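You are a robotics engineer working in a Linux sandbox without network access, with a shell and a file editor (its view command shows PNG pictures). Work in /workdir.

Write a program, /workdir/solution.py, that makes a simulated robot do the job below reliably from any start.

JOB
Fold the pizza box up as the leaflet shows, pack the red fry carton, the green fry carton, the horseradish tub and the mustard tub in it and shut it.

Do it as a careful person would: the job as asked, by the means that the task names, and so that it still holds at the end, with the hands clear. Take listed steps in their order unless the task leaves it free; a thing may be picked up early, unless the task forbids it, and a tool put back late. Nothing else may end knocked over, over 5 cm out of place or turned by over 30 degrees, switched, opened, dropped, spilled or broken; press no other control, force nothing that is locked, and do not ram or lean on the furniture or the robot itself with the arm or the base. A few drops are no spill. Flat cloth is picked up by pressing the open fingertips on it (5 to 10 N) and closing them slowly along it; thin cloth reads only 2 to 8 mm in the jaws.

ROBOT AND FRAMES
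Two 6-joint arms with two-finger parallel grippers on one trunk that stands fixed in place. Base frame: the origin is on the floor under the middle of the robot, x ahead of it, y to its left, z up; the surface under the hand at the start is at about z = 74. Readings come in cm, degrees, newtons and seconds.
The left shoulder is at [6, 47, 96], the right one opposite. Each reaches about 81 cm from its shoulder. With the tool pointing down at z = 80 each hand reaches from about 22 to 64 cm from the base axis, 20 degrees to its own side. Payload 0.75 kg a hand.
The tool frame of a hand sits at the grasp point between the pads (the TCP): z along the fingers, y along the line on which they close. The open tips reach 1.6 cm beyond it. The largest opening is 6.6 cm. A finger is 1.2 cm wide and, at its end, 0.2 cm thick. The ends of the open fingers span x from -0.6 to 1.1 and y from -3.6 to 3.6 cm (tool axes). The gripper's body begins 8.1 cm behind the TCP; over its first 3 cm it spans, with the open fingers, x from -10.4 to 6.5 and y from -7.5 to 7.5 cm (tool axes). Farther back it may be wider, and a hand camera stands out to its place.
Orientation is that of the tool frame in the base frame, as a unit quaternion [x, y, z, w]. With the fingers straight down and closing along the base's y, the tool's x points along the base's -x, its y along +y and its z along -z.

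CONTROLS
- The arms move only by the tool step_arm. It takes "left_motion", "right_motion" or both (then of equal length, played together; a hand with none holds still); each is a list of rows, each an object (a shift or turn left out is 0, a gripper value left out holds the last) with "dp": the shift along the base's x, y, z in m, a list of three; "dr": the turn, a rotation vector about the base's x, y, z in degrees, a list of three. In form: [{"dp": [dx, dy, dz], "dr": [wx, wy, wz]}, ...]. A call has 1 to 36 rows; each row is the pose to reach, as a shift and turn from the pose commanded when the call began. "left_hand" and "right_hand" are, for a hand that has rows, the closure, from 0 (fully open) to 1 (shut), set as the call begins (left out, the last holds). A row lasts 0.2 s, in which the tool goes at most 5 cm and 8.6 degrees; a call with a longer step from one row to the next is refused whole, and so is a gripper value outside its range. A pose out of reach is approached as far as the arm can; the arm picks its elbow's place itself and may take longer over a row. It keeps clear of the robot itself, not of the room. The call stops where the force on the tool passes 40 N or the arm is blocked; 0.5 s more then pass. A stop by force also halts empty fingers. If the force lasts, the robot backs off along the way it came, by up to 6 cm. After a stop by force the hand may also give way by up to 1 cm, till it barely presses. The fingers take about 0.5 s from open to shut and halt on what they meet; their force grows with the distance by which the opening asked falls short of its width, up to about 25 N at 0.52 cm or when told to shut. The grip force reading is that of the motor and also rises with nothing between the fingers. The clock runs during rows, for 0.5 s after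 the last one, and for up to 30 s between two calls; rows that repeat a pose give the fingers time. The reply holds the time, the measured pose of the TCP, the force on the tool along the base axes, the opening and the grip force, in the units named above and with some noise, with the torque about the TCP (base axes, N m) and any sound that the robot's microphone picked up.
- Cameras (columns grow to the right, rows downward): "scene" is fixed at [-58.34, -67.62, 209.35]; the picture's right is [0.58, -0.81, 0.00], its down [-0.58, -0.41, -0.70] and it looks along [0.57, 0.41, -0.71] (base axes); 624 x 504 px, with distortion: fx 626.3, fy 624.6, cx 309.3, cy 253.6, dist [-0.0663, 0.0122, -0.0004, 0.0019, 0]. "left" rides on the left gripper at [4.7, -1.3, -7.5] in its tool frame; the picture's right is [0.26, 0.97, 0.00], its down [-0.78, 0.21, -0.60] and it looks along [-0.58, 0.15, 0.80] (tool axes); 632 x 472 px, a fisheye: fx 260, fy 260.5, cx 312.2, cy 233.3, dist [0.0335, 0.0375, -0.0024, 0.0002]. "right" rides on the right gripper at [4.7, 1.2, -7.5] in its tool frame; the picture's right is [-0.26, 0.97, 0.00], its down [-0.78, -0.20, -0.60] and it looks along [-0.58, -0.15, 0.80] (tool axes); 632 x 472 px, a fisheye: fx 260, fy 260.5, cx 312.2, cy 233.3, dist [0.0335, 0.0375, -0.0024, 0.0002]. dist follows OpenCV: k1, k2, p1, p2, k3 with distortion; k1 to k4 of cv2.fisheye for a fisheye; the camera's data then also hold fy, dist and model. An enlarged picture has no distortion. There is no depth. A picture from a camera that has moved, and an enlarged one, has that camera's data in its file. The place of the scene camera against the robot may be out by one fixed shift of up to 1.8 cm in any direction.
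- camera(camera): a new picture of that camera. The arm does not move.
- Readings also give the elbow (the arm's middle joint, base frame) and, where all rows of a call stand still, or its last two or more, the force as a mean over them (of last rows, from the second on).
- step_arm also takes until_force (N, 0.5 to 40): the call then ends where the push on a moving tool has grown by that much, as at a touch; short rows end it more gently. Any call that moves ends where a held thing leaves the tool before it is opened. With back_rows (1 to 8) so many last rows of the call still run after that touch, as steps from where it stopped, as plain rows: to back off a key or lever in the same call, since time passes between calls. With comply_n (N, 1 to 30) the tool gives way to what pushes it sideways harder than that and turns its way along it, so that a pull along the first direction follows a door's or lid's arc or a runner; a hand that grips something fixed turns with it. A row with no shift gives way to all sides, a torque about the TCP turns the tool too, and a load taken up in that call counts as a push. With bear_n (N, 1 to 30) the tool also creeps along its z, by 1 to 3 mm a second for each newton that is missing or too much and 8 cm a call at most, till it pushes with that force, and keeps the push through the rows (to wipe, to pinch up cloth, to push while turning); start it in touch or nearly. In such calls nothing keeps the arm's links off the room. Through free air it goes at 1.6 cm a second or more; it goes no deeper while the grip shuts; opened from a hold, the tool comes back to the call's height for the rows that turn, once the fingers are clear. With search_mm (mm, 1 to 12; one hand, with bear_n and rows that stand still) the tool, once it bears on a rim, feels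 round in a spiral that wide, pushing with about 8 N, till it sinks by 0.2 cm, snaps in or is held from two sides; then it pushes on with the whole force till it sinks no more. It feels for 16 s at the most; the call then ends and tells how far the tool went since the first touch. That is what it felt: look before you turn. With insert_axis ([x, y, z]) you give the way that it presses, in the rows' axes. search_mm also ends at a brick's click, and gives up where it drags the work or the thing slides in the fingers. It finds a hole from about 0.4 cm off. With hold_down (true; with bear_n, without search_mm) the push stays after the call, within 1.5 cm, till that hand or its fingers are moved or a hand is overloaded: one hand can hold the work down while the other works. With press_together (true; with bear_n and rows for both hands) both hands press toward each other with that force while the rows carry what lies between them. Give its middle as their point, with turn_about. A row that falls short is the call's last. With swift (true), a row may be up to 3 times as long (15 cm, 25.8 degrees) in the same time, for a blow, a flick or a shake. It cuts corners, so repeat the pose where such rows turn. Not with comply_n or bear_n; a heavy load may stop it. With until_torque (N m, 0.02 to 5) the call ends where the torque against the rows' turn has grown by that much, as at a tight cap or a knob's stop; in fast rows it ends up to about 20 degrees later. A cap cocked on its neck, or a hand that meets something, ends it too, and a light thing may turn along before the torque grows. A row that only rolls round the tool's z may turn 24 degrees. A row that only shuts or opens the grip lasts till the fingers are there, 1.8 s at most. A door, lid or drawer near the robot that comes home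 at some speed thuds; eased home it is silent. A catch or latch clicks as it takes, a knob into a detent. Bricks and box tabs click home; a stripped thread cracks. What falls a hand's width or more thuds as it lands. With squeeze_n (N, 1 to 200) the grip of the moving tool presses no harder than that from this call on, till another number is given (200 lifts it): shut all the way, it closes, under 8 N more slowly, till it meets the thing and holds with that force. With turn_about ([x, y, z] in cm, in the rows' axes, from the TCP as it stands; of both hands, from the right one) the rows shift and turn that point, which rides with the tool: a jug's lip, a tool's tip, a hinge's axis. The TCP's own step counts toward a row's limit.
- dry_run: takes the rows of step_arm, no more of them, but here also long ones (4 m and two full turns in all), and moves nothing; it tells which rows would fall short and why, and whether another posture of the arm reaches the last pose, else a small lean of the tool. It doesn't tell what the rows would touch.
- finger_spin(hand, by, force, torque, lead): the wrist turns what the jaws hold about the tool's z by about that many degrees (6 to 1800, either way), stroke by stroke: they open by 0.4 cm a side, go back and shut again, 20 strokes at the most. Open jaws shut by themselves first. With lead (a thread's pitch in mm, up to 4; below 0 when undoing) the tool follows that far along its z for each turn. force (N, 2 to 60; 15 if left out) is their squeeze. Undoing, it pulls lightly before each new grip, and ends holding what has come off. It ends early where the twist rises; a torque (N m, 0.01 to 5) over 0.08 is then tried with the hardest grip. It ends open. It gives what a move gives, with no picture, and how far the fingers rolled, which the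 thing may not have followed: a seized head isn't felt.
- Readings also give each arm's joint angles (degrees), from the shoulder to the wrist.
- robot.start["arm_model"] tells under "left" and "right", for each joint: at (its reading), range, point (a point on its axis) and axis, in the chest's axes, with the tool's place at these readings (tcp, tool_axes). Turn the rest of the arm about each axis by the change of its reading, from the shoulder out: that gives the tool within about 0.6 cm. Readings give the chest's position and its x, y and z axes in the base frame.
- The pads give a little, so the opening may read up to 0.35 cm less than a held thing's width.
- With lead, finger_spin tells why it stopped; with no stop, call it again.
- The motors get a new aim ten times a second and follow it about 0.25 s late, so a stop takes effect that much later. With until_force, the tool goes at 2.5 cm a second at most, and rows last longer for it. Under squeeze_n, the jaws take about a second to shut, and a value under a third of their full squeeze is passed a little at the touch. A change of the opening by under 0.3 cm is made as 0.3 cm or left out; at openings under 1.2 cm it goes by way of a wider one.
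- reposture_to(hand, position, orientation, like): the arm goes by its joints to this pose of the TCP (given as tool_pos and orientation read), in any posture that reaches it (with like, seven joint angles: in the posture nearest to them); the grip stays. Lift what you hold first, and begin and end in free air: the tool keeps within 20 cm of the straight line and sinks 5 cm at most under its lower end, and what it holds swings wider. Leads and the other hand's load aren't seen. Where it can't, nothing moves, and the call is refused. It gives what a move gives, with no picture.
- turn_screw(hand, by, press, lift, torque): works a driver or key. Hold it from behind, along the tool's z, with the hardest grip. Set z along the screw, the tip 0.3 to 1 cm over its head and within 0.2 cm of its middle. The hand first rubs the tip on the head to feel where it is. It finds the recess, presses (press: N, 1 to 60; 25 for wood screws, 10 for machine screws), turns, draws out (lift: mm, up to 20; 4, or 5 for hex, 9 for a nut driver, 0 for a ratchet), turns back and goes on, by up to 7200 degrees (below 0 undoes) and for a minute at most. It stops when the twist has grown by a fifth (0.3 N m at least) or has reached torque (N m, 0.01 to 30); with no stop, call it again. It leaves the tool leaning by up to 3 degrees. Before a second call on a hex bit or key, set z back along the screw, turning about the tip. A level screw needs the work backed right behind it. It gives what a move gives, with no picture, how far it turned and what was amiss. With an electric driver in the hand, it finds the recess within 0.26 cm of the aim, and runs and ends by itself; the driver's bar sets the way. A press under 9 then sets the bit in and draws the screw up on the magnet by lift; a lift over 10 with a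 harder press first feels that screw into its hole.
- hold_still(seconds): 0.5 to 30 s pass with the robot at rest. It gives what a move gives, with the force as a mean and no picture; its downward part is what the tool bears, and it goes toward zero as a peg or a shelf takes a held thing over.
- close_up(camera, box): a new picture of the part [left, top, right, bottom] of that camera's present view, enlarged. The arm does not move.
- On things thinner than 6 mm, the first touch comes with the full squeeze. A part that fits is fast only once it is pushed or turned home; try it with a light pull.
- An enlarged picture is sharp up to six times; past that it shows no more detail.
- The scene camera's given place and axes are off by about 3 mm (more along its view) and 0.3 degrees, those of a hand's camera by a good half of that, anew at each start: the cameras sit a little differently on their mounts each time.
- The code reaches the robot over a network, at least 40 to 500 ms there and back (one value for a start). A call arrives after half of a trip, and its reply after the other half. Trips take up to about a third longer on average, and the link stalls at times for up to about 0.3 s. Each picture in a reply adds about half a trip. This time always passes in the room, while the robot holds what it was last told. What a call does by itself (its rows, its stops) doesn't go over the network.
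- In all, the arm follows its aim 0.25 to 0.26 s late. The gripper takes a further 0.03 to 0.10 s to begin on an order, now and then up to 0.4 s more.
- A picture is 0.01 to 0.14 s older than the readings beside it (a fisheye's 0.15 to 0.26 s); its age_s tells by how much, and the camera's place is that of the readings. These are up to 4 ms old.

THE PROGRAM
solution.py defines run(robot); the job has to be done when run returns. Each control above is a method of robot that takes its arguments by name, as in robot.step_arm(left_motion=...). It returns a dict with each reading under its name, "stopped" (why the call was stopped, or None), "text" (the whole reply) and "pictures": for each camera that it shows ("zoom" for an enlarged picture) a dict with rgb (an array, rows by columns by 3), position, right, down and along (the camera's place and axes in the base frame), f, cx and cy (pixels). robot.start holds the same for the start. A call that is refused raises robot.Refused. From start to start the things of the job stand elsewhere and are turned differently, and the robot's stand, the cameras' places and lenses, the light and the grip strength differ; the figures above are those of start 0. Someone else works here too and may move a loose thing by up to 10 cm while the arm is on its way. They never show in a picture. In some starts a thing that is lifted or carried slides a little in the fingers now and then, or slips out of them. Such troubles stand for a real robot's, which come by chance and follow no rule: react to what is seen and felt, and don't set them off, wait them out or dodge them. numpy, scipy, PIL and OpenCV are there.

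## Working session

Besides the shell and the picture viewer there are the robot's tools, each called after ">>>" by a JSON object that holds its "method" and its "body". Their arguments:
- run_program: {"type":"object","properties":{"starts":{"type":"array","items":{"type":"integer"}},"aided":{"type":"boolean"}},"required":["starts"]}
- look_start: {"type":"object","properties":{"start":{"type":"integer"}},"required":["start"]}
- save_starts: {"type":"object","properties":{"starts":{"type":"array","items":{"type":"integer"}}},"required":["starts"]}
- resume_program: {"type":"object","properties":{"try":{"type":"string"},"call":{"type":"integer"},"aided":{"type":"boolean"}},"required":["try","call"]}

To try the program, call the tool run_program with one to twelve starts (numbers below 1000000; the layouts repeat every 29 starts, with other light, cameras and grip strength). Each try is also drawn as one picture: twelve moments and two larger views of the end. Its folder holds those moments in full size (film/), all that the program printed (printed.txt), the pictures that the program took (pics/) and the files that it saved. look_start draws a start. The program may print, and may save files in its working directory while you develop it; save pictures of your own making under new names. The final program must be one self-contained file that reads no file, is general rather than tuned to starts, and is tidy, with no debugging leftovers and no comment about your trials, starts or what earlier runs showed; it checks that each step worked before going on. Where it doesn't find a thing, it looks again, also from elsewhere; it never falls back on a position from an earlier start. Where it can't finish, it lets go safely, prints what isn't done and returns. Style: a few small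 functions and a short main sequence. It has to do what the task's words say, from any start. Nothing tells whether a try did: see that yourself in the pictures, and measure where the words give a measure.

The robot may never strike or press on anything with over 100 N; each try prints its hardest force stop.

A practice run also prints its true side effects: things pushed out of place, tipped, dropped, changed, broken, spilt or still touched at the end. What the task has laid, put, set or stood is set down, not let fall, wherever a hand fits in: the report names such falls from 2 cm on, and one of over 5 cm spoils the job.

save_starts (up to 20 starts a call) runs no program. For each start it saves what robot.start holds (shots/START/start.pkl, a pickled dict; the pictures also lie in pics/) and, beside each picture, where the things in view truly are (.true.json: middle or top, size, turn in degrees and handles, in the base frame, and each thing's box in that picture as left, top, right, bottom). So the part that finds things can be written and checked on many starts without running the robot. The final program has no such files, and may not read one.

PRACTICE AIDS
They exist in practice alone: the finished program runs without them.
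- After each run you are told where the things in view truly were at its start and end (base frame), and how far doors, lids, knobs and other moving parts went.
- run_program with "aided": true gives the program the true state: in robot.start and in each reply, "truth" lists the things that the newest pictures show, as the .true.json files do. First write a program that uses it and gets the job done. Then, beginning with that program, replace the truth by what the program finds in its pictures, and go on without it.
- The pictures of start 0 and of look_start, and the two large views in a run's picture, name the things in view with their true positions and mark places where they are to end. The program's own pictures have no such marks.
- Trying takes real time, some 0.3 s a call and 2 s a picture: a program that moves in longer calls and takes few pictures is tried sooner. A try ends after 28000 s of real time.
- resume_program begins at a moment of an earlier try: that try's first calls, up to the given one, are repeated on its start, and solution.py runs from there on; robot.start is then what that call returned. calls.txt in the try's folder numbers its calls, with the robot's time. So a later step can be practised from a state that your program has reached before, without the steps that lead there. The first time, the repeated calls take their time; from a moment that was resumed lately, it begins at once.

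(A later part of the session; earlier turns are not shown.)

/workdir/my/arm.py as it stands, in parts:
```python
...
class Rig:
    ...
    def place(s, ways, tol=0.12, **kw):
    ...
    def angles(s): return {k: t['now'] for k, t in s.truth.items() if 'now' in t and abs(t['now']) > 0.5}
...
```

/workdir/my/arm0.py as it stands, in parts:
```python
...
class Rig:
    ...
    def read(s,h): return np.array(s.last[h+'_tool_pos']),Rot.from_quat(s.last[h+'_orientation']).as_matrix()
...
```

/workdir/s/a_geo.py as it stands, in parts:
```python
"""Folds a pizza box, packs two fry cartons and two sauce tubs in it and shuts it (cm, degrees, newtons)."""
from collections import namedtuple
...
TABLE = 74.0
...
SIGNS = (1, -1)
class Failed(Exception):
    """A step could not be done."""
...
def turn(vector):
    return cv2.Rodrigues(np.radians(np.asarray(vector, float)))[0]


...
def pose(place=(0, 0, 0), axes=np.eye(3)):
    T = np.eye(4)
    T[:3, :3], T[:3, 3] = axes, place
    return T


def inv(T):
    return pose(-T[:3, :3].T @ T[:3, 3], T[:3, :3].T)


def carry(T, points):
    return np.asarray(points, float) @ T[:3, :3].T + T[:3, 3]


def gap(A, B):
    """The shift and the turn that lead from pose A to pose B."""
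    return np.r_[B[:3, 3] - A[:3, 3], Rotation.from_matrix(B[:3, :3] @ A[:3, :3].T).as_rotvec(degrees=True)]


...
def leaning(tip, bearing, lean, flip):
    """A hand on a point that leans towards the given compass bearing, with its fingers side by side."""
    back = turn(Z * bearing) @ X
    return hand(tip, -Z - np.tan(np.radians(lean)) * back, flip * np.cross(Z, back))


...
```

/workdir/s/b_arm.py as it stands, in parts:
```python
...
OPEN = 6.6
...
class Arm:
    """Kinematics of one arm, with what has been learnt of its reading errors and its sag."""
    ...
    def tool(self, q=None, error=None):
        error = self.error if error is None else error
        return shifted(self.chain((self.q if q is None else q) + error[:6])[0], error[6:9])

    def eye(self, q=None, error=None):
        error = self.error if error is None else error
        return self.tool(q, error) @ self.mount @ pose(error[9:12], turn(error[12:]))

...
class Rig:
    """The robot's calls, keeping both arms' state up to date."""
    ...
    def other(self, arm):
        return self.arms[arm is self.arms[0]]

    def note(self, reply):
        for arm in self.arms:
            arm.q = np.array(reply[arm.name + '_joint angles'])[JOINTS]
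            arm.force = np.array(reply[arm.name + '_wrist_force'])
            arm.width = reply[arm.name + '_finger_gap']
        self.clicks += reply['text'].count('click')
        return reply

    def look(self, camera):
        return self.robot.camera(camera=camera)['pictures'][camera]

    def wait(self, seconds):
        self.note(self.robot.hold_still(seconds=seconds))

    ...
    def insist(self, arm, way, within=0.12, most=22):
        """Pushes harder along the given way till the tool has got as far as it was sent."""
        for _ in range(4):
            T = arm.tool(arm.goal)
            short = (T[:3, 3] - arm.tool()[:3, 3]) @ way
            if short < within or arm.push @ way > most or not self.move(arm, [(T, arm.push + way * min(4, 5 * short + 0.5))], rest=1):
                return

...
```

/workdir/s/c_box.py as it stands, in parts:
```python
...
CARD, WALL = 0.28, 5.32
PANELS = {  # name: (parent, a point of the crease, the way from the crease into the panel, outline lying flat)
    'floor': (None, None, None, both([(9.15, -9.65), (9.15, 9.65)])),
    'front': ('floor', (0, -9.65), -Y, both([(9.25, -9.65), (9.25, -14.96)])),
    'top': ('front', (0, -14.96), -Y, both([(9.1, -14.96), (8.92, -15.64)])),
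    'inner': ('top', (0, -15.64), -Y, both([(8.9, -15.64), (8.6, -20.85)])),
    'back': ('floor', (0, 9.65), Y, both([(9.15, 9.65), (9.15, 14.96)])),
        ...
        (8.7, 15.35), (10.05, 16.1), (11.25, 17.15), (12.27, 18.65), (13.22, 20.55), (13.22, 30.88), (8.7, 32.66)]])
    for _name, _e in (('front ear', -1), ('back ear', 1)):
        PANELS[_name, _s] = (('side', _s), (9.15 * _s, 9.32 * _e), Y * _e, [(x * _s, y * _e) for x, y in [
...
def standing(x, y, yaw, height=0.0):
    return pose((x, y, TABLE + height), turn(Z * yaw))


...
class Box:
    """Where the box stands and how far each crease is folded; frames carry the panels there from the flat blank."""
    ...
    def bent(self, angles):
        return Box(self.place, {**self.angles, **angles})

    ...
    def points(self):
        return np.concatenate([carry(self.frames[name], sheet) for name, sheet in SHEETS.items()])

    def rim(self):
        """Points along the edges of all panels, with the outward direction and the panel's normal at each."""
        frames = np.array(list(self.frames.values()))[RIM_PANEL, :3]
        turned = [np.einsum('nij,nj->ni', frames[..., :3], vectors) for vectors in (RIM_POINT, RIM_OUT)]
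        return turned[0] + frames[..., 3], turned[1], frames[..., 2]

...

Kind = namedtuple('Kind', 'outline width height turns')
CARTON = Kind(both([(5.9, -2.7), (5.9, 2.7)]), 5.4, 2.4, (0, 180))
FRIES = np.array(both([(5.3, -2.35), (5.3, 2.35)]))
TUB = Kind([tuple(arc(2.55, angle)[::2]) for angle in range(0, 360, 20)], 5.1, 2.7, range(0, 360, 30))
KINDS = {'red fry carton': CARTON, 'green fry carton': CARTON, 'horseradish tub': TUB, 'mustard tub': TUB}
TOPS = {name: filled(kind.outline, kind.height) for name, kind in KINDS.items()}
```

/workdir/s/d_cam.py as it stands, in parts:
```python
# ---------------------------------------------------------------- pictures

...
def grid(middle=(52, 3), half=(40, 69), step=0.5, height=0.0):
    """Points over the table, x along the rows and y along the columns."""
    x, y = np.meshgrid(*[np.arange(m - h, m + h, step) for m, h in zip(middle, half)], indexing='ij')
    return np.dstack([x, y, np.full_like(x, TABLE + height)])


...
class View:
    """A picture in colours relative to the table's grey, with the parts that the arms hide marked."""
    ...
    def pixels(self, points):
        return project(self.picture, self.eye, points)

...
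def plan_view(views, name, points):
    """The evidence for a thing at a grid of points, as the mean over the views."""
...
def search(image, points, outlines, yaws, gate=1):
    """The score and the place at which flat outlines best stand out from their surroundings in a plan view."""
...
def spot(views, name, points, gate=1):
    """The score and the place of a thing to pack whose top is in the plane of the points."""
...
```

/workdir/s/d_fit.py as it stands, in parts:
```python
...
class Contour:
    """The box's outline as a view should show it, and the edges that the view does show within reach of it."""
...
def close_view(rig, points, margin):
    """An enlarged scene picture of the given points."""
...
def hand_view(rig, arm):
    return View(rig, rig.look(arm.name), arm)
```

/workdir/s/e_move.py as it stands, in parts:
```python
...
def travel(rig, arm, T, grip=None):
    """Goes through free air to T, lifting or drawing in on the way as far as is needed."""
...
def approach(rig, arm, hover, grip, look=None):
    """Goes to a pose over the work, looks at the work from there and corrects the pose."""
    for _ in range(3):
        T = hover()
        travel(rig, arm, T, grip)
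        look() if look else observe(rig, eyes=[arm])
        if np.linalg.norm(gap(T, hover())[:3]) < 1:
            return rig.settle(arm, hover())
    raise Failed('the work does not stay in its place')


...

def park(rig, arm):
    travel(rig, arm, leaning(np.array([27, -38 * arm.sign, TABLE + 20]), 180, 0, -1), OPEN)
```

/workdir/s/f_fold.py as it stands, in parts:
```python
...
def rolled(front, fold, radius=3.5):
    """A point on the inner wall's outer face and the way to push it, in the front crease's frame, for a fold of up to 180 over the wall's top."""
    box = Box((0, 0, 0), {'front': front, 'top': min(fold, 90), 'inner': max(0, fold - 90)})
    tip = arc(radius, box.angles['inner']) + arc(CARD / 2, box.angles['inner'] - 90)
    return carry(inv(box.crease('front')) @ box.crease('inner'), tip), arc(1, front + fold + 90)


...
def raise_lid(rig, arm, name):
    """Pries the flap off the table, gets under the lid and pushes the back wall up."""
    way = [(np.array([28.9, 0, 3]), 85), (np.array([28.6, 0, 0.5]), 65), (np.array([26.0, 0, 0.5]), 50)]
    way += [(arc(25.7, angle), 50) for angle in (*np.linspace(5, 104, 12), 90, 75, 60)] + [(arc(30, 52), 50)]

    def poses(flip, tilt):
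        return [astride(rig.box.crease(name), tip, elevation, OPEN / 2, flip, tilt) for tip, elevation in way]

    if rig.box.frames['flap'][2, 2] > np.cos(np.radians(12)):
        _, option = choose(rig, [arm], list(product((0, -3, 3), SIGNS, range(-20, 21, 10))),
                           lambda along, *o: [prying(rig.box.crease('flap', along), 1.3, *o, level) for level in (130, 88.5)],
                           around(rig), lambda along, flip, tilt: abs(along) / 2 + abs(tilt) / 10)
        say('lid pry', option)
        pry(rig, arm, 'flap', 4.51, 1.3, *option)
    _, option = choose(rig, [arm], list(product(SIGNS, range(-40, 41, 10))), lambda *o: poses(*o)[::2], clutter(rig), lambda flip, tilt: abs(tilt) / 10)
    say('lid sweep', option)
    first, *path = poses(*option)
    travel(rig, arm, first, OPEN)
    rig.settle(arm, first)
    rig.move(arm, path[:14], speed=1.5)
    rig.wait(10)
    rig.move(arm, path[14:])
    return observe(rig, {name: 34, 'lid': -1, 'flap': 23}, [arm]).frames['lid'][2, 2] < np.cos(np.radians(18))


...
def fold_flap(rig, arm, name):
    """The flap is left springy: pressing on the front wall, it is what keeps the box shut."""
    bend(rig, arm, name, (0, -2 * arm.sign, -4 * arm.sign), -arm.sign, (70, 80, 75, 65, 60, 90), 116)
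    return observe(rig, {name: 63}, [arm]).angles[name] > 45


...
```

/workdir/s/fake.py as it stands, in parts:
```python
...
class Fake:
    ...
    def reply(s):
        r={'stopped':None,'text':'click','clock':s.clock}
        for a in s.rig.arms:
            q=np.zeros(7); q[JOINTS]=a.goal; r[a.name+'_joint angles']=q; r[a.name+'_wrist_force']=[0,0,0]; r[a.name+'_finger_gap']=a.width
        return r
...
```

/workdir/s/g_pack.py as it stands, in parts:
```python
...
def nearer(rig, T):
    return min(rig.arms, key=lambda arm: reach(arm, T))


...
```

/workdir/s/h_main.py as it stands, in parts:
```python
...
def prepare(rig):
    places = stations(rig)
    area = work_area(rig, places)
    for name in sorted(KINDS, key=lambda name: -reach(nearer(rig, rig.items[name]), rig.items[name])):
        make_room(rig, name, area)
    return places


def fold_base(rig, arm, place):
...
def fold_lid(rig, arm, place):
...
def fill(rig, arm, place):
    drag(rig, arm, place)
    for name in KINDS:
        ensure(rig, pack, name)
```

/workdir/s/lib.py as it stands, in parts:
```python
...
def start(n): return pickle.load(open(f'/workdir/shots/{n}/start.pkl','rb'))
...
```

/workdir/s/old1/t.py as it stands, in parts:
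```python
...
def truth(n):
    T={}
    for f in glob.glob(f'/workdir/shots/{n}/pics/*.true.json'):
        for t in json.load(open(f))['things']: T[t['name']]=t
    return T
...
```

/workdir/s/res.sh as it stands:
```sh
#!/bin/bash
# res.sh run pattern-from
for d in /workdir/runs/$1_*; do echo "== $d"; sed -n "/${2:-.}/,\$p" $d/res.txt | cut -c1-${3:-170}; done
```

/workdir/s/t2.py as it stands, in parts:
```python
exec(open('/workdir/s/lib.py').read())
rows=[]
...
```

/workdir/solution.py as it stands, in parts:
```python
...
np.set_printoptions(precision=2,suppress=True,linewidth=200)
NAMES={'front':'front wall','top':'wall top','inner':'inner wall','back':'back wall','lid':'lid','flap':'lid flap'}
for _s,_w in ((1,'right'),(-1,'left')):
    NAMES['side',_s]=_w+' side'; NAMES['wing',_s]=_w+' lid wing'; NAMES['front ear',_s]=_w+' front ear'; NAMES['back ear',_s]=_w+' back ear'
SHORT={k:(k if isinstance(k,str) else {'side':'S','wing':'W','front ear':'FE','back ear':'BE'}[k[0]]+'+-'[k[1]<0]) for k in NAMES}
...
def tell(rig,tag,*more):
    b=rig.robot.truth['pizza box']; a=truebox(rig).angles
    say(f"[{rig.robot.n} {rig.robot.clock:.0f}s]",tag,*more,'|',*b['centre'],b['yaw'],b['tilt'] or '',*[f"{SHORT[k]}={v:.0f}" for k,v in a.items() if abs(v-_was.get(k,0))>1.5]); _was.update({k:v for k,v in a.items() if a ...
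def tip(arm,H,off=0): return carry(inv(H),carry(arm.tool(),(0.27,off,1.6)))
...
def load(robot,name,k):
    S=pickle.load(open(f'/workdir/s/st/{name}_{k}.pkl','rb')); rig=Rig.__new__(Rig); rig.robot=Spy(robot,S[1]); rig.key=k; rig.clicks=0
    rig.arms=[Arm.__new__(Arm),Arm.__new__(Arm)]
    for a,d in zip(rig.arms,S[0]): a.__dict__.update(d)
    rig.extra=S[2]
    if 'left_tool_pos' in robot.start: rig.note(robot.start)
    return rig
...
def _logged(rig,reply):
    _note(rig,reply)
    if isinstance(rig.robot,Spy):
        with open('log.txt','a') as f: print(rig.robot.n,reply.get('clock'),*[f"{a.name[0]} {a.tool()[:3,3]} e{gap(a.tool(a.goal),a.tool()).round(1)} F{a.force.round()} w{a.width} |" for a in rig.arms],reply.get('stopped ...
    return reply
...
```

```bash
cd /workdir/s; df -h /workdir | tail -1; cat >> d_fit.py <<'E'
def observe(rig, expect={}, eyes=()):
    views = [close_view(rig, np.r_[rig.box.points(), rig.box.bent(expect).points()], 5)] + [hand_view(rig, arm) for arm in eyes]
    return track(rig, views, expect)


def track(rig, views, expect):
    rig.box = rig.box.bent(expect)
    return rig.box


E
cat > e_survey.py <<'E'
# ---------------------------------------------------------------- finding everything

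def find_blank(rig, views):
    """Searches for the flat blank either way round and keeps the one whose outline the views bear out."""
    image, outlines, found = plan_view(views, 'box', grid()), [np.array(panel[3]) for panel in PANELS.values()], []
    for first in (-90, 90):
        rig.box, rig.scene_error, rig.arms[0].error, rig.arms[1].error = (
            Box(search(image, grid(), outlines, range(first, first + 180, 6))[1]), np.zeros(6), np.zeros(15), np.zeros(15))
        share = fit(rig, views, (4, 3, 2, 1.2, 0.7, 0.4), (3, 3, 6), arms=1, scene=1).mean()
        found.append((share, rig.box, rig.scene_error, rig.arms[0].error, rig.arms[1].error))
    share, rig.box, rig.scene_error, rig.arms[0].error, rig.arms[1].error = max(found, key=lambda entry: entry[0])
    return share > 0.6


def calibrate(rig, views):
    """Looks at the blank from several postures, to learn how arms and cameras differ from their readings."""
    x, y = min(rig.box.place[0] - 6, 38), carry(rig.box.floor, 8 * Y)[1]
    for ahead, aside, up, tilt, yaw in ((0, 17, 12, 0, 65), (1, 15, 10, 30, 0), (4, 16, 11, 0, 130)):
        for arm in rig.arms:
            axes = turn(arm.sign * np.array([tilt, 0, yaw])) @ np.diag([-1.0, 1, -1])
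            travel(rig, arm, pose((x + ahead, y + 2 - arm.sign * aside, TABLE + up), axes))
            rig.wait(0.5)
            views.append(hand_view(rig, arm))
    views += overview(rig)
    views.append(close_view(rig, rig.box.points(), 3))
    return fit(rig, views, (2, 1.2, 0.7, 0.4, 0.3), (1, 1, 2), arms=1, scene=1)


def overview(rig, lookout=(27, 38)):
    """Views of the whole table, with the hands out of the way."""
    for arm in rig.arms:
        park(rig, arm, *lookout)
    halves = [close_view(rig, grid((52, 25 * s), (25, 25), 10).reshape(-1, 3), 12) for s in SIGNS]
    return halves + [hand_view(rig, arm) for arm in rig.arms]


def find(rig, name, views, *area):
    """Notes where a thing is, if the views show it in the given area."""
    kind, was = KINDS[name], rig.items.get(name, np.eye(4))
    score, (x, y, yaw) = spot(views, name, grid(*area, height=kind.height))
    if score > kind.score:
        yaw0 = np.degrees(np.arctan2(was[1, 0], was[0, 0]))
        inside = np.abs(carry(inv(rig.box.floor), (x, y, TABLE))[:2]).max() < 9
        rig.items[name] = standing(x, y, yaw0 + ((yaw - yaw0 + 90) % 180 - 90) * (kind is CARTON), CARD * inside)
    say('find', name, round(score, 2), np.array([x, y, yaw]))
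    return score > kind.score


def find_anywhere(rig, name):
    for lookout in ((27, 38), (40, 45), (38, 18)):
        if find(rig, name, overview(rig, lookout)):
            return
    raise Failed(f'the {name} is not to be seen')


def locate(rig, name, arm):
    """Looks for a thing from the hand that is over it, and further afield if it is not there."""
    views, middle = [hand_view(rig, arm)], rig.items[name][:2, 3]
    if not find(rig, name, views, middle, (10, 10), 0.2):
        views.append(close_view(rig, rig.items[name][None, :3, 3], 20))
        if not find(rig, name, views, middle, (20, 20), 0.4):
            find_anywhere(rig, name)


def chart(rig, views):
    """Notes the table's near edge, and all else that stands about as points to keep clear of."""


def survey(rig):
    views = [View(rig, rig.scene)] + [View(rig, rig.robot.start['pictures'][arm.name], arm) for arm in rig.arms]
    for _ in range(3):
        if find_blank(rig, views):
            shares = calibrate(rig, views)
            say('shares', shares, [a.error for a in rig.arms], rig.scene_error, rig.box.place)
            if np.median(shares) > 0.6:
                break
        views = overview(rig)
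    else:
        raise Failed('the flat box is not to be seen')
    for name in KINDS:
        if not find(rig, name, views):
            find_anywhere(rig, name)
    chart(rig, views)


E
python3 - <<'E'
s=open('c_box.py').read()
s=s.replace("'outline width height turns'","'outline width height turns score'").replace("5.4, 2.4, (0, 180))","5.4, 2.4, (0, 180), 0.42)").replace("range(0, 360, 30))\nKINDS","range(0, 360, 30), 0.42)\nKINDS")
open('c_box.py','w').write(s)
s=open('e_move.py').read()
s=s.replace('''    for _ in range(3):
        T = hover()
        travel(rig, arm, T, grip)
        look() if look else observe(rig, eyes=[arm])
        if np.linalg.norm(gap(T, hover())[:3]) < 1:
''','''    for _ in range(4):
        travel(rig, arm, hover(), grip)
        look() if look else observe(rig, eyes=[arm])
        if np.linalg.norm(gap(arm.tool(arm.goal), hover())[:3]) < 1:
''')
s=s.replace('''def park(rig, arm):
    travel(rig, arm, leaning(np.array([27, -38 * arm.sign, TABLE + 20]), 180, 0, -1), OPEN)''','''def park(rig, arm, ahead=27, aside=38):
    travel(rig, arm, pose((ahead, -aside * arm.sign, TABLE + 22), np.diag([-1.0, 1, -1])), OPEN)''')
open('e_move.py','w').write(s)
E
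cat > i_run.py <<'E'
def run(robot):
    rig = Rig(robot)
    survey(rig)
    places = prepare(rig)
    front = nearer(rig, rig.box.floor @ pose(-40 * Y))
    fold_base(rig, front, places[0])
    fold_lid(rig, rig.other(front), places[1])
    fill(rig, front, places[2])
    ensure(rig, shut, rig.other(front), 'lid')
E
cat > dev.py <<'E'
import pickle, os, time
np.set_printoptions(precision=2,suppress=True,linewidth=200)
NAMES={'front':'front wall','top':'wall top','inner':'inner wall','back':'back wall','lid':'lid','flap':'lid flap'}
for _s,_w in ((1,'right'),(-1,'left')):
    NAMES['side',_s]=_w+' side'; NAMES['wing',_s]=_w+' lid wing'; NAMES['front ear',_s]=_w+' front ear'; NAMES['back ear',_s]=_w+' back ear'
SHORT={k:(k if isinstance(k,str) else {'side':'S','wing':'W','front ear':'FE','back ear':'BE'}[k[0]]+'+-'[k[1]<0]) for k in NAMES}
TRUST=True
def say(*a):
    with open('res.txt','a') as f: print(*a,file=f)
class Spy:
    def __init__(s,robot,truth=None,n=0):
        s.r=robot; s.start=robot.start; s.Refused=robot.Refused; s.truth=truth or {}; s.n=n; s.see(robot.start)
    def see(s,r):
        s.fresh={t['name'].replace('pizza box ',''):t for t in r.get('truth',[])}; s.truth.update(s.fresh)
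        for k,p in r.get('pictures',{}).items(): p['file']='%03d_%s'%(s.n,k)
        if 'clock' in r: s.clock=r['clock']
        if r.get('stopped'): say('STOP',r['stopped'][:110])
        for l in r.get('text','').split('\n'):
            if any(w in l for w in ('sound','click','thud','heard','short','crack')): say('TEXT',l[:200])
        return r
    def __getattr__(s,k):
        def f(**kw):
            s.n+=1; return s.see(getattr(s.r,k)(**kw))
        return f
def truebox(rig):
    t=rig.robot.truth; b=t['pizza box']
    return Box((*b['centre'][:2],b['yaw']),{k:t[v]['now'] for k,v in NAMES.items() if v in t})
def trueitem(rig,name):
    t=rig.robot.truth[name]; was=rig.items.get(name,np.eye(4)); y0=np.degrees(np.arctan2(was[1,0],was[0,0]))
    return standing(*t['centre'][:2],y0+((t['yaw']-y0)%180-90)*(KINDS[name] is CARTON),t['foot_top_z'][0]-TABLE)
_was={}
def tell(rig,tag,*more):
    if 'pizza box' not in rig.robot.truth: return say(f"[{rig.robot.n} {rig.robot.clock:.0f}s]",tag,*more)
    b=rig.robot.truth['pizza box']; a=truebox(rig).angles
    say(f"[{rig.robot.n} {rig.robot.clock:.0f}s]",tag,*more,'|',*b['centre'],b['yaw'],b['tilt'] or '',*[f"{SHORT[k]}={v:.0f}" for k,v in a.items() if abs(v-_was.get(k,0))>1.5]); _was.update({k:v for k,v in a.items() if abs(v-_was.get(k,0))>1.5})
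def tip(arm,H,off=0): return carry(inv(H),carry(arm.tool(),(0.27,off,1.6)))
def state(rig):
    d={k:v for k,v in rig.__dict__.items() if k not in ('robot','arms','box','greys','held','scene')}
    d['items']=dict(d['items'])
    return dict(rig=d,arms=[dict(a.__dict__) for a in rig.arms],box=rig.box and (rig.box.place,rig.box.angles),greys={k and k.name:v for k,v in rig.greys.items()},
        held=rig.held and (rig.held[0].name,*rig.held[1:]),scene={**rig.scene,'rgb':rig.scene['rgb'].shape},truth=dict(rig.robot.truth),n=rig.robot.n)
def restore(S,robot=None):
    rig=Rig.__new__(Rig); rig.__dict__.update(S['rig']); rig.items=dict(rig.items); rig.robot=robot; rig.arms=[Arm.__new__(Arm),Arm.__new__(Arm)]
    for a,d in zip(rig.arms,S['arms']): a.__dict__.update(d)
    by={None:None,**{a.name:a for a in rig.arms}}
    rig.box=S['box'] and Box(*S['box']); rig.greys={by[k]:v for k,v in S['greys'].items()}; rig.held=S['held'] and (by[S['held'][0]],*S['held'][1:])
    rig.scene={**S['scene'],'rgb':np.zeros(S['scene']['rgb'],np.uint8)}
    return rig
def record(rig,kind,views=(),**k):
    with open('rec.pkl','ab') as f: pickle.dump(dict(kind=kind,views=[v.meta for v in views],**k),f)
def save(rig,tag):
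    record(rig,'state',tag=tag,state=state(rig))
def records(run):
    out=[]
    with open(f'/workdir/runs/{run}/rec.pkl','rb') as f:
        while f.peek(1): out.append(pickle.load(f))
    return out
def load(robot,run,n):
    S=[r['state'] for r in records(run) if r['kind']=='state' and r['state']['n']==n][-1]
    rig=restore(S,Spy(robot,S['truth'],n))
    if 'left_tool_pos' in robot.start: rig.note(robot.start)
    return rig
_view=View.__init__
def _init(s,rig,picture,arm=None):
    _view(s,rig,picture,arm); s.meta=dict(picture={k:v for k,v in picture.items() if k!='rgb'},arm=arm and arm.name,arms=[(a.q.copy(),a.width) for a in rig.arms])
View.__init__=_init
_track,_find,_fit,_chart,_ensure=track,find,fit,chart,ensure
def aided(rig): return 'pizza box' in rig.robot.truth
def track(rig,views,expect):
    S=state(rig)
    if aided(rig): rig.wait(0.5)
    fresh=dict(rig.robot.fresh); record(rig,'track',views,state=S,expect=expect,truth=fresh)
    if not (TRUST and aided(rig)):
        box=_track(rig,views,expect)
        if 'pizza box' in fresh:
            t=truebox(rig); d=box.place-t.place; d[2]=(d[2]+180)%360-180
            bad=[f"{SHORT[k]} {v:.0f}/{t.angles[k]:.0f}" for k,v in box.angles.items() if NAMES[k] in fresh and abs(v-t.angles[k])>8]
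            if bad or np.abs(d).max()>1.2: say('  seen off',d,*bad)
        else: say('  seen',box.place,*[f"{SHORT[k]}={box.angles[k]:.0f}" for k in expect])
        return box
    t=truebox(rig); rig.box=Box(t.place,{**rig.box.angles,**expect,**{k:v for k,v in t.angles.items() if NAMES[k] in fresh}})
    for k in expect:
        if NAMES[k] not in fresh: say('  no truth for',k)
    return rig.box
def find(rig,name,views,*area):
    S=state(rig); ok=_find(rig,name,views,*area)
    if aided(rig) and len(views)<6: rig.wait(0.5)
    record(rig,'find',views,state=S,name=name,area=area,truth=dict(rig.robot.truth),fresh=name in rig.robot.fresh)
    if aided(rig) and name in rig.robot.truth:
        T=trueitem(rig,name); t=rig.robot.truth[name]
        say('   true',t['centre'],t['tilt'] or '','in box',carry(inv(truebox(rig).floor),T[:3,3]),'off',gap(T,rig.items[name])[[0,1,5]] if ok else None,'' if name in rig.robot.fresh else 'stale')
        if TRUST: rig.items[name]=T; return True
    return ok
def fit(rig,views,reaches,place=(0,0,0),**k):
    if aided(rig) and len(views)>8: rig.box=Box(truebox(rig).place); place=(.03,.03,.2)
    return _fit(rig,views,reaches,place,**k)
def chart(rig,views):
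    record(rig,'chart',views,state=state(rig)); rig.edge=20; _chart(rig,views)
def ensure(rig,step,*a):
    save(rig,step.__name__); say('--',rig.robot.n,step.__name__,a[-1]); _ensure(rig,step,*a)
_note=Rig.note
def _logged(rig,reply):
    _note(rig,reply)
    if isinstance(rig.robot,Spy):
        with open('log.txt','a') as f: print(rig.robot.n,reply.get('clock'),*[f"{a.name[0]} {a.tool()[:3,3]} e{gap(a.tool(a.goal),a.tool()).round(1)} F{a.force.round()} w{a.width} |" for a in rig.arms],reply.get('stopped') or '',file=f)
    return reply
Rig.note=_logged
main=job=run
def run(robot):
    try: main(Spy(robot))
    except Exception as e:
        import traceback; say('ERROR',repr(e)[:200],[(x.name,x.lineno) for x in traceback.extract_tb(e.__traceback__)][1:])
E
cat > mk.sh <<'E'
#!/bin/bash
cd /workdir/s; cat a_geo.py b_arm.py c_box.py d_cam.py d_fit.py e_move.py e_survey.py f_fold.py g_pack.py h_main.py i_run.py dev.py "$@" > ../solution.py; python3 -m py_compile ../solution.py
E
cat > x1.py <<'E'
def main(robot):
    rig=Rig(robot); survey(rig); tell(rig,'surveyed')
E
./mk.sh x1.py; grep -n "^def \|^class " ../solution.py | wc -l
```

```text
/dev/vda        252G  2.3G   79G   3% /
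113
```

>>> {"method": "run_program", "body": {"starts": [3,8,13,22], "aided": true}}

```text
start 3: the program ran to its end; ended at 56 s after 25 calls; force stops 0; side effects: none; picture: runs/073_start3/film.png
truly, at the start (base frame, cm): pizza box middle [37.3, 16.7, 74.1], turned 163.0 degrees; red fry carton middle [32.6, -28.2, 75.2], turned -12.0 degrees; pizza box inside top [37.2, 16.5, 74.3], turned 163.0 degrees; green fry carton middle [70.9, -26.2, 75.2], turned 141.0 degrees; horseradish tub middle [69.6, 35.2, 75.3], turned -70.0 degrees; mustard tub middle [57.7, 44.4, 75.3], turned -173.0 degrees; pizza box front wall middle [40.9, 28.5, 74.1], turned to -0.0 degrees (shut 90.0, open 0.0); pizza box wall top middle [41.7, 31.3, 74.1], turned to -0.0 degrees (shut 90.0, open 0.0); pizza box inner wall middle [42.6, 34.2, 74.1], turned to -0.0 degrees (shut 90.0, open 0.0); pizza box left front ear middle [52.1, 25.0, 74.1], turned to -0.0 degrees (shut 90.0, open 0.0); pizza box left side middle [48.6, 13.3, 74.1], turned to 0.0 degrees (shut 90.0, open 0.0); pizza box right front ear middle [29.5, 31.8, 74.1], turned to -0.0 degrees (shut 90.0, open 0.0); pizza box right side middle [26.0, 20.1, 74.1], turned to 0.0 degrees (shut 90.0, open 0.0); pizza box lid middle [30.3, -6.4, 74.1], turned to -0.0 degrees (shut 90.0, open 0.0); pizza box back wall middle [33.7, 4.9, 74.1], turned to -0.0 degrees (shut 90.0, open 0.0); pizza box right lid wing middle [19.8, -3.6, 74.1], turned to 0.0 degrees (shut 90.0, open 0.0)
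truly, at the end (base frame, cm): pizza box middle [37.3, 16.7, 74.1], turned 163.0 degrees; red fry carton middle [32.6, -28.2, 75.2], turned -12.0 degrees; pizza box inside top [37.2, 16.5, 74.3], turned 163.0 degrees; green fry carton middle [70.9, -26.2, 75.2], turned 141.0 degrees; horseradish tub middle [69.6, 35.2, 75.3], turned -70.0 degrees; mustard tub middle [57.7, 44.4, 75.3], turned -173.0 degrees; pizza box right front ear middle [29.5, 31.8, 74.1], turned to -0.0 degrees (shut 90.0, open 0.0); pizza box inner wall middle [42.6, 34.2, 74.1], turned to -0.0 degrees (shut 90.0, open 0.0); pizza box wall top middle [41.7, 31.3, 74.1], turned to -0.0 degrees (shut 90.0, open 0.0); blue peg tin middle [42.0, -46.0, 75.5], turned -90.0 degrees; pizza box front wall middle [40.9, 28.5, 74.1], turned to -0.0 degrees (shut 90.0, open 0.0); pizza box right side middle [26.0, 20.1, 74.1], turned to 0.0 degrees (shut 90.0, open 0.0); pizza box lid flap middle [27.0, -17.2, 74.1], turned to 0.0 degrees (shut 90.0, open 0.0); clothes peg middle [41.0, -55.5, 74.5], turned -90.0 degrees; breaded fry middle [37.3, 61.7, 75.3], turned -93.0 degrees; pizza box left front ear middle [52.1, 25.0, 74.1], turned to -0.0 degrees (shut 90.0, open 0.0)
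truly, parts that move: pizza box front wall turns from 90 (shut) to 0 (open) degrees: -0 at the start, -0 to -0 on the way, -0 at the end; pizza box wall top turns from 90 (shut) to 0 (open) degrees: -0 at the start, -0 to -0 on the way, -0 at the end; pizza box inner wall turns from 90 (shut) to 0 (open) degrees: -0 at the start, -0 to -0 on the way, -0 at the end; pizza box left front ear turns from 90 (shut) to 0 (open) degrees: -0 at the start, -0 to -0 on the way, -0 at the end; pizza box left side turns from 90 (shut) to 0 (open) degrees: 0 at the start, 0 to 0 on the way, 0 at the end; pizza box right front ear turns from 90 (shut) to 0 (open) degrees: -0 at the start, -0 to -0 on the way, -0 at the end; pizza box right side turns from 90 (shut) to 0 (open) degrees: 0 at the start, 0 to 0 on the way, 0 at the end; pizza box lid turns from 90 (shut) to 0 (open) degrees: -0 at the start, -0 to -0 on the way, -0 at the end

start 8: the program ran to its end; ended at 36 s after 15 calls; force stops 0; side effects: none; picture: runs/073_start8/film.png
truly, at the start (base frame, cm): pizza box middle [46.5, 8.8, 74.1], turned -13.0 degrees; red fry carton middle [40.0, -24.6, 75.2], turned -35.0 degrees; pizza box inside top [46.5, 8.9, 74.3], turned -13.0 degrees; green fry carton middle [67.2, -23.6, 75.2], turned 106.0 degrees; horseradish tub middle [33.1, 39.0, 75.3], turned 18.0 degrees; mustard tub middle [45.7, 54.1, 75.3], turned -145.0 degrees; pizza box left back ear middle [37.8, 23.4, 74.1], turned to 0.0 degrees (shut 90.0, open 0.0); pizza box left lid wing middle [41.6, 35.1, 74.1], turned to 0.0 degrees (shut 90.0, open 0.0); pizza box back wall middle [49.3, 20.8, 74.1], turned to -0.0 degrees (shut 90.0, open 0.0); pizza box lid middle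 [52.0, 32.2, 74.1], turned to 0.0 degrees (shut 90.0, open 0.0); pizza box left side middle [35.0, 11.5, 74.1], turned to 0.0 degrees (shut 90.0, open 0.0); pizza box left front ear middle [32.2, -0.4, 74.1], turned to -0.0 degrees (shut 90.0, open 0.0); pizza box lid flap middle [54.6, 43.3, 74.1], turned to 0.0 degrees (shut 90.0, open 0.0); pizza box inner wall middle [42.3, -9.0, 74.1], turned to -0.0 degrees (shut 90.0, open 0.0); pizza box wall top middle [42.9, -6.1, 74.1], turned to -0.0 degrees (shut 90.0, open 0.0); pizza box front wall middle [43.6, -3.2, 74.1], turned to -0.0 degrees (shut 90.0, open 0.0)
truly, at the end (base frame, cm): pizza box middle [46.5, 8.8, 74.1], turned -13.0 degrees; red fry carton middle [40.0, -24.6, 75.2], turned -35.0 degrees; pizza box inside top [46.5, 8.9, 74.3], turned -13.0 degrees; green fry carton middle [67.2, -23.6, 75.2], turned 106.0 degrees; horseradish tub middle [33.1, 39.0, 75.3], turned 18.0 degrees; mustard tub middle [45.7, 54.1, 75.3], turned -145.0 degrees; pizza box left lid wing middle [41.6, 35.1, 74.1], turned to 0.0 degrees (shut 90.0, open 0.0); pizza box left front ear middle [32.2, -0.4, 74.1], turned to -0.0 degrees (shut 90.0, open 0.0); pizza box front wall middle [43.6, -3.2, 74.1], turned to -0.0 degrees (shut 90.0, open 0.0); pizza box left side middle [35.0, 11.5, 74.1], turned to 0.0 degrees (shut 90.0, open 0.0); pizza box wall top middle [42.9, -6.1, 74.1], turned to -0.0 degrees (shut 90.0, open 0.0); pizza box lid middle [52.0, 32.2, 74.1], turned to 0.0 degrees (shut 90.0, open 0.0); pizza box left back ear middle [37.8, 23.4, 74.1], turned to 0.0 degrees (shut 90.0, open 0.0); pizza box inner wall middle [42.3, -9.0, 74.1], turned to -0.0 degrees (shut 90.0, open 0.0); pizza box lid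 flap middle [54.6, 43.3, 74.1], turned to 0.0 degrees (shut 90.0, open 0.0); pizza box back wall middle [49.3, 20.8, 74.1], turned to -0.0 degrees (shut 90.0, open 0.0)
truly, parts that move: pizza box left back ear turns from 90 (shut) to 0 (open) degrees: 0 at the start, 0 to 0 on the way, 0 at the end; pizza box left lid wing turns from 90 (shut) to 0 (open) degrees: 0 at the start, 0 to 0 on the way, 0 at the end; pizza box back wall turns from 90 (shut) to 0 (open) degrees: -0 at the start, -0 to -0 on the way, -0 at the end; pizza box lid turns from 90 (shut) to 0 (open) degrees: 0 at the start, 0 to 0 on the way, 0 at the end; pizza box left side turns from 90 (shut) to 0 (open) degrees: 0 at the start, 0 to 0 on the way, 0 at the end; pizza box left front ear turns from 90 (shut) to 0 (open) degrees: -0 at the start, -0 to -0 on the way, -0 at the end; pizza box lid flap turns from 90 (shut) to 0 (open) degrees: 0 at the start, 0 to 0 on the way, 0 at the end; pizza box inner wall turns from 90 (shut) to 0 (open) degrees: -0 at the start, -0 to -0 on the way, -0 at the end

start 13: the program ran to its end; ended at 51 s after 25 calls; force stops 0; side effects: none; picture: runs/073_start13/film.png
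truly, at the start (base frame, cm): pizza box middle [46.8, 12.1, 74.1], turned 171.0 degrees; red fry carton middle [43.5, -29.1, 75.2], turned 83.0 degrees; pizza box inside top [46.8, 12.0, 74.3], turned 171.0 degrees; green fry carton middle [69.4, -28.6, 75.2], turned -107.0 degrees; horseradish tub middle [46.9, 40.8, 75.3], turned -55.0 degrees; mustard tub middle [64.1, 49.0, 75.3], turned 19.0 degrees; pizza box right lid wing middle [32.5, -10.5, 74.1], turned to 0.0 degrees (shut 90.0, open 0.0); pizza box lid middle [43.2, -11.7, 74.1], turned to 0.0 degrees (shut 90.0, open 0.0); pizza box right back ear middle [33.3, 1.8, 74.1], turned to 0.0 degrees (shut 90.0, open 0.0); pizza box lid flap middle [41.5, -22.9, 74.1], turned to 0.0 degrees (shut 90.0, open 0.0); pizza box back wall middle [45.0, -0.1, 74.1], turned to -0.0 degrees (shut 90.0, open 0.0); pizza box right front ear middle [37.0, 26.0, 74.1], turned to -0.0 degrees (shut 90.0, open 0.0); pizza box right side middle [35.1, 13.9, 74.1], turned to -0.0 degrees (shut 90.0, open 0.0); pizza box left lid wing middle [53.8, -13.7, 74.1], turned to 0.0 degrees (shut 90.0, open 0.0); pizza box front wall middle [48.6, 24.3, 74.1], turned to -0.0 degrees (shut 90.0, open 0.0); pizza box wall top middle [49.1, 27.3, 74.1], turned to -0.0 degrees (shut 90.0, open 0.0)
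truly, at the end (base frame, cm): pizza box middle [46.8, 12.1, 74.1], turned 171.0 degrees; red fry carton middle [43.5, -29.1, 75.2], turned 83.0 degrees; pizza box inside top [46.8, 12.0, 74.3], turned 171.0 degrees; green fry carton middle [69.4, -28.6, 75.2], turned -107.0 degrees; horseradish tub middle [46.9, 40.8, 75.3], turned -55.0 degrees; mustard tub middle [64.1, 49.0, 75.3], turned 19.0 degrees; pizza box right front ear middle [37.0, 26.0, 74.1], turned to -0.0 degrees (shut 90.0, open 0.0); pizza box lid flap middle [41.5, -22.9, 74.1], turned to 0.0 degrees (shut 90.0, open 0.0); pizza box inner wall middle [49.5, 30.2, 74.1], turned to -0.0 degrees (shut 90.0, open 0.0); pizza box wall top middle [49.1, 27.3, 74.1], turned to -0.0 degrees (shut 90.0, open 0.0); pizza box right side middle [35.1, 13.9, 74.1], turned to -0.0 degrees (shut 90.0, open 0.0); pizza box front wall middle [48.6, 24.3, 74.1], turned to -0.0 degrees (shut 90.0, open 0.0); blue peg tin middle [52.0, -46.0, 75.5], turned -90.0 degrees; pizza box right lid wing middle [32.5, -10.5, 74.1], turned to 0.0 degrees (shut 90.0, open 0.0); clothes peg middle [51.0, -55.5, 74.5], turned -90.0 degrees; breaded fry middle [47.3, 61.7, 75.3], turned -93.0 degrees
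truly, parts that move: pizza box right lid wing turns from 90 (shut) to 0 (open) degrees: 0 at the start, 0 to 0 on the way, 0 at the end; pizza box lid turns from 90 (shut) to 0 (open) degrees: 0 at the start, 0 to 0 on the way, 0 at the end; pizza box right back ear turns from 90 (shut) to 0 (open) degrees: 0 at the start, 0 to 0 on the way, 0 at the end; pizza box lid flap turns from 90 (shut) to 0 (open) degrees: 0 at the start, 0 to 0 on the way, 0 at the end; pizza box back wall turns from 90 (shut) to 0 (open) degrees: -0 at the start, -0 to -0 on the way, -0 at the end; pizza box right front ear turns from 90 (shut) to 0 (open) degrees: -0 at the start, -0 to -0 on the way, -0 at the end; pizza box right side turns from 90 (shut) to 0 (open) degrees: -0 at the start, -0 to -0 on the way, -0 at the end; pizza box left lid wing turns from 90 (shut) to 0 (open) degrees: 0 at the start, 0 to 0 on the way, 0 at the end

start 22: the program ran to its end; ended at 50 s after 25 calls; force stops 0; side effects: none; picture: runs/073_start22/film.png
truly, at the start (base frame, cm): pizza box middle [50.5, -3.0, 74.1], turned 6.0 degrees; red fry carton middle [39.4, -33.1, 75.2], turned -135.0 degrees; pizza box inside top [50.5, -2.8, 74.3], turned 6.0 degrees; green fry carton middle [59.8, -27.6, 75.2], turned 72.0 degrees; horseradish tub middle [29.2, 39.3, 75.3], turned 91.0 degrees; mustard tub middle [65.6, 38.3, 75.3], turned 5.0 degrees; pizza box left lid wing middle [37.2, 20.2, 74.1], turned to 0.0 degrees (shut 90.0, open 0.0); pizza box left back ear middle [37.5, 7.9, 74.1], turned to 0.0 degrees (shut 90.0, open 0.0); pizza box lid middle [47.9, 21.0, 74.1], turned to 0.0 degrees (shut 90.0, open 0.0); pizza box back wall middle [49.2, 9.3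, 74.1], turned to -0.0 degrees (shut 90.0, open 0.0); pizza box lid flap middle [46.7, 32.3, 74.1], turned to 0.0 degrees (shut 90.0, open 0.0); pizza box left front ear middle [40.1, -16.4, 74.1], turned to -0.0 degrees (shut 90.0, open 0.0); pizza box left side middle [38.8, -4.2, 74.1], turned to 0.0 degrees (shut 90.0, open 0.0); pizza box right lid wing middle [58.6, 22.5, 74.1], turned to 0.0 degrees (shut 90.0, open 0.0); pizza box right back ear middle [60.9, 10.5, 74.1], turned to 0.0 degrees (shut 90.0, open 0.0); pizza box front wall middle [51.9, -15.2, 74.1], turned to -0.0 degrees (shut 90.0, open 0.0)
truly, at the end (base frame, cm): pizza box middle [50.5, -3.0, 74.1], turned 6.0 degrees; red fry carton middle [39.4, -33.1, 75.2], turned -135.0 degrees; pizza box inside top [50.5, -2.8, 74.3], turned 6.0 degrees; green fry carton middle [59.8, -27.6, 75.2], turned 72.0 degrees; horseradish tub middle [29.2, 39.3, 75.3], turned 91.0 degrees; mustard tub middle [65.6, 38.3, 75.3], turned 5.0 degrees; blue peg tin middle [42.0, -46.0, 75.5], turned -90.0 degrees; pizza box lid flap middle [46.7, 32.3, 74.1], turned to 0.0 degrees (shut 90.0, open 0.0); pizza box left lid wing middle [37.2, 20.2, 74.1], turned to 0.0 degrees (shut 90.0, open 0.0); clothes peg middle [41.0, -55.5, 74.5], turned -90.0 degrees; breaded fry middle [37.3, 61.7, 75.3], turned -93.0 degrees; pizza box left front ear middle [40.1, -16.4, 74.1], turned to -0.0 degrees (shut 90.0, open 0.0); pizza box lid middle [47.9, 21.0, 74.1], turned to 0.0 degrees (shut 90.0, open 0.0); breaded fry middle [37.3, 66.9, 75.3], turned -89.0 degrees; pizza box inner wall middle [52.5, -21.1, 74.1], turned to -0.0 degrees (shut 90.0, open 0.0); pizza box left back ear middle [37.5, 7.9, 74.1], turned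 to 0.0 degrees (shut 90.0, open 0.0)
truly, parts that move: pizza box left lid wing turns from 90 (shut) to 0 (open) degrees: 0 at the start, 0 to 0 on the way, 0 at the end; pizza box left back ear turns from 90 (shut) to 0 (open) degrees: 0 at the start, 0 to 0 on the way, 0 at the end; pizza box lid turns from 90 (shut) to 0 (open) degrees: 0 at the start, 0 to 0 on the way, 0 at the end; pizza box back wall turns from 90 (shut) to 0 (open) degrees: -0 at the start, -0 to -0 on the way, -0 at the end; pizza box lid flap turns from 90 (shut) to 0 (open) degrees: 0 at the start, 0 to 0 on the way, 0 at the end; pizza box left front ear turns from 90 (shut) to 0 (open) degrees: -0 at the start, -0 to -0 on the way, -0 at the end; pizza box left side turns from 90 (shut) to 0 (open) degrees: 0 at the start, 0 to 0 on the way, 0 at the end; pizza box right lid wing turns from 90 (shut) to 0 (open) degrees: 0 at the start, 0 to 0 on the way, 0 at the end
```

```bash
cd /workdir; s/res.sh 073 . 330; ls runs/073_start3/pics | head -50 | tr '\n' ' '
```

```text
== /workdir/runs/073_start13
shares [0.86 0.9  0.83 0.86 0.85 0.9  0.83 0.87 0.76 0.91 0.93 0.71 0.79 0.91] [array([-0.34,  0.51, -0.63,  0.67, -2.91, -3.05, -1.16,  0.18, -0.01, -0.  , -0.08, -0.09,  0.01,  0.06,  0.05]), array([-1.83, -0.21, -0.24,  5.5 ,  0.47, -0.89, -0.12, -0.45, -0.09, -0.1 , -0.22, -0.13,  0.15,  0.13,  0.11])] [-0.16  0.38  0.64 -0.
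find red fry carton 0.71 [ 43.  -28.5 172. ]
   true [43.5, -29.1, 75.2]  in box [-3.19 41.21  0.  ] off [-0.5  0.6 -1. ] 
find green fry carton 0.81 [ 69.  -28.5 160. ]
   true [69.4, -28.6, 75.2]  in box [-28.69  36.66   0.  ] off [-0.4  0.1 -3. ] 
find horseradish tub 0.58 [47.  40.5  0. ]
   true [46.9, 40.8, 75.3]  in box [  4.39 -28.36   0.  ] off [ 0.1 -0.3  0. ] 
find mustard tub 0.37 [64. 49.  0.]
   true [64.1, 49.0, 75.3]  in box [-11.31 -39.15   0.  ] off None 
[25 50s] surveyed | 46.8 12.1 74.1 171.0 
== /workdir/runs/073_start22
shares [0.86 0.89 0.89 0.81 0.81 0.89 0.86 0.86 0.86 0.92 0.91 0.91 0.59 0.92] [array([-0.39, -0.29,  0.01,  2.44,  1.03, -0.93,  0.44,  0.32,  0.03, -0.03,  0.04,  0.14, -0.23,  0.1 ,  0.08]), array([-0.16, -0.43, -0.13,  1.04, -0.75, -1.74, -0.47, -0.02, -0.27,  0.31,  0.1 ,  0.13, -0.  ,  0.13,  0.05])] [ 0.    0.08  0.04 -0.
find red fry carton 0.57 [ 39. -33. 138.]
   true [39.4, -33.1, 75.2]  in box [-14.19 -28.77   0.  ] off [-0.4  0.1  3. ] 
find green fry carton 0.67 [ 59.  -27.5 160. ]
   true [59.8, -27.6, 75.2]  in box [  6.68 -25.44   0.  ] off [-0.8  0.1 -2. ] 
find horseradish tub 0.55 [29.  39.5  0. ]
   true [29.2, 39.3, 75.3]  in box [-16.76  44.29   0.  ] off [-0.2  0.2  0. ] 
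find mustard tub 0.27 [63.  36.5  0. ]
   true [65.6, 38.3, 75.3]  in box [19.33 39.5   0.  ] off None 
[25 49s] surveyed | 50.5 -3.0 74.1 6.0 
== /workdir/runs/073_start3
shares [0.88 0.9  0.81 0.84 0.92 0.9  0.89 0.68 0.65 0.48 0.46 0.66 0.7  0.48] [array([ 0.3 , -0.67,  0.33,  0.23,  0.48, -0.01,  0.32,  0.09, -0.21, -0.06,  0.04,  0.07, -0.26,  0.09,  0.07]), array([ 0.51,  0.19, -0.16, -2.51,  0.71,  0.61,  0.16,  0.23, -0.39, -0.07, -0.02,  0.03, -0.01, -0.14, -0.09])] [-0.44  0.48  0.62  0.
find red fry carton 0.72 [ 32.5 -28.   78. ]
   true [32.6, -28.2, 75.2]  in box [-8.63 44.31  0.  ] off [-0.1  0.2  0. ] 
find green fry carton 0.79 [ 70.5 -26.5  50. ]
   true [70.9, -26.2, 75.2]  in box [-44.67  31.2    0.  ] off [-0.4 -0.3 -1. ] 
find horseradish tub 0.47 [69.5 35.   0. ]
   true [69.6, 35.2, 75.3]  in box [-25.48 -27.14   0.  ] off [-0.1 -0.2  0. ] 
find mustard tub 0.63 [57.5 44.   0. ]
   true [57.7, 44.4, 75.3]  in box [-11.41 -32.45   0.  ] off [-0.2 -0.4  0. ] 
[25 54s] surveyed | 37.3 16.7 74.1 163.0 
== /workdir/runs/073_start8
ERROR Failed('the right arm cannot reach [42.  3. 85.]') [('main', 1512), ('survey', 801), ('calibrate', 749), ('travel', 688)]
000_left.json 000_left.png 000_right.json 000_right.png 000_scene.json 000_scene.png 004_left.json 004_left.png 008_right.json 008_right.png 012_left.json 012_left.png 016_right.json 016_right.png 020_left.json 020_left.png 024_right.json 024_right.png 029_zoom.json 029_zoom.png 030_zoom.json 030_zoom.png 031_left.json 031_left.png 032_right.json 032_right.png 033_zoom.json 033_zoom.png 
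```

```bash
cd /workdir; head -12 runs/073_start3/calls.txt | cut -c1-120; cat > s/lib.py <<'E'
import pickle,time,json,glob,sys,re
for f in ('a_geo','b_arm','c_box','d_cam','d_fit','e_move','e_survey','f_fold','g_pack','h_main','i_run','dev'): exec(compile(open(f'/workdir/s/{f}.py').read(),f,'exec'))
say=lambda *a: None
def start(n): return pickle.load(open(f'/workdir/shots/{n}/start.pkl','rb'))
def things(n):
    T={}
    for f in glob.glob(f'/workdir/shots/{n}/pics/*.true.json'):
        for t in json.load(open(f))['things']: T[t['name']]=t
    return T
_files={}
def picfile(run,p):
    if run not in _files: _files[run]=[(f,json.load(open(f))) for f in sorted(glob.glob(f'/workdir/runs/{run}/pics/*.json'),key=lambda f:int(f.split('/')[-1].split('_')[0])) if 'true' not in f]
    n,cam=p['file'].split('_'); n=int(n)
    if n==0: return f'/workdir/runs/{run}/pics/000_{cam}.png'
    return [f for f,j in _files[run] if not f.split('/')[-1].startswith('000')][p['k']][:-4]+'png'
def revive(run,r):
    rig=restore(r['state']); keep=[(a.q,a.width) for a in rig.arms]; V=[]
    for m in r['views']:
        for a,(q,w) in zip(rig.arms,m['arms']): a.q,a.width=q,w
        V.append(View(rig,{**m['picture'],'rgb':cv2.imread(picfile(run,m['picture']))[...,::-1]},{None:None,**{a.name:a for a in rig.arms}}[m['arm']]))
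    for a,(q,w) in zip(rig.arms,keep): a.q,a.width=q,w
    return rig,V
def draw(rig,v,reach=.4,size=(400,300)):
    im=v.picture['rgb'][...,::-1].copy(); c=Contour(rig.box,v,reach); rim=rig.box.rim()
    for p,f in zip(v.pixels(rim[0][c.index]+c.face*rim[2][c.index]),c.found): cv2.circle(im,tuple(p.astype(int).tolist()),2,(0,255,0) if f else (0,0,255),-1)
    return cv2.resize(im,size,interpolation=cv2.INTER_AREA)
def show(ims,cols):
    ims=[im if im.ndim==3 else cv2.cvtColor(np.clip((im+1)*127,0,255).astype(np.uint8),cv2.COLOR_GRAY2BGR) for im in ims]
    ims=[cv2.resize(im,ims[0].shape[1::-1]) for im in ims]; ims+=[ims[0]*0]*(-len(ims)%cols)
    cv2.imwrite('/workdir/my/a.png',np.vstack([np.hstack(ims[k:k+cols]) for k in range(0,len(ims),cols)]))
E
python3 - <<'E'
s=open('/workdir/s/dev.py').read()
s=s.replace("for k,p in r.get('pictures',{}).items(): p['file']='%03d_%s'%(s.n,k)","for k,p in r.get('pictures',{}).items(): p['file']='%03d_%s'%(s.n*(r is not s.start),k); p['k']=s.k; s.k+=r is not s.start")
s=s.replace("s.n=n; s.see","s.n=n; s.k=0; s.see")
open('/workdir/s/dev.py','w').write(s)
E
cat > s/t.py <<'E'
exec(open('/workdir/s/lib.py').read())
def patch(r):
    for k,m in enumerate(r['views']): m['picture']['k']=k-3
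    return r
run='073_start3'; r=patch([r for r in records(run) if r['kind']=='chart'][0]); rig,V=revive(run,r)
show([draw(rig,v) for v in V],4)
E
python3 s/t.py
```

```text
1 11.8 s step_arm
2 13.1 s hold_still
3 13.4 s camera
4 16.9 s step_arm
5 18.1 s hold_still
6 18.4 s camera
7 22.1 s step_arm
8 23.4 s hold_still
9 23.6 s camera
10 27.3 s step_arm
11 28.6 s hold_still
12 28.9 s camera
```

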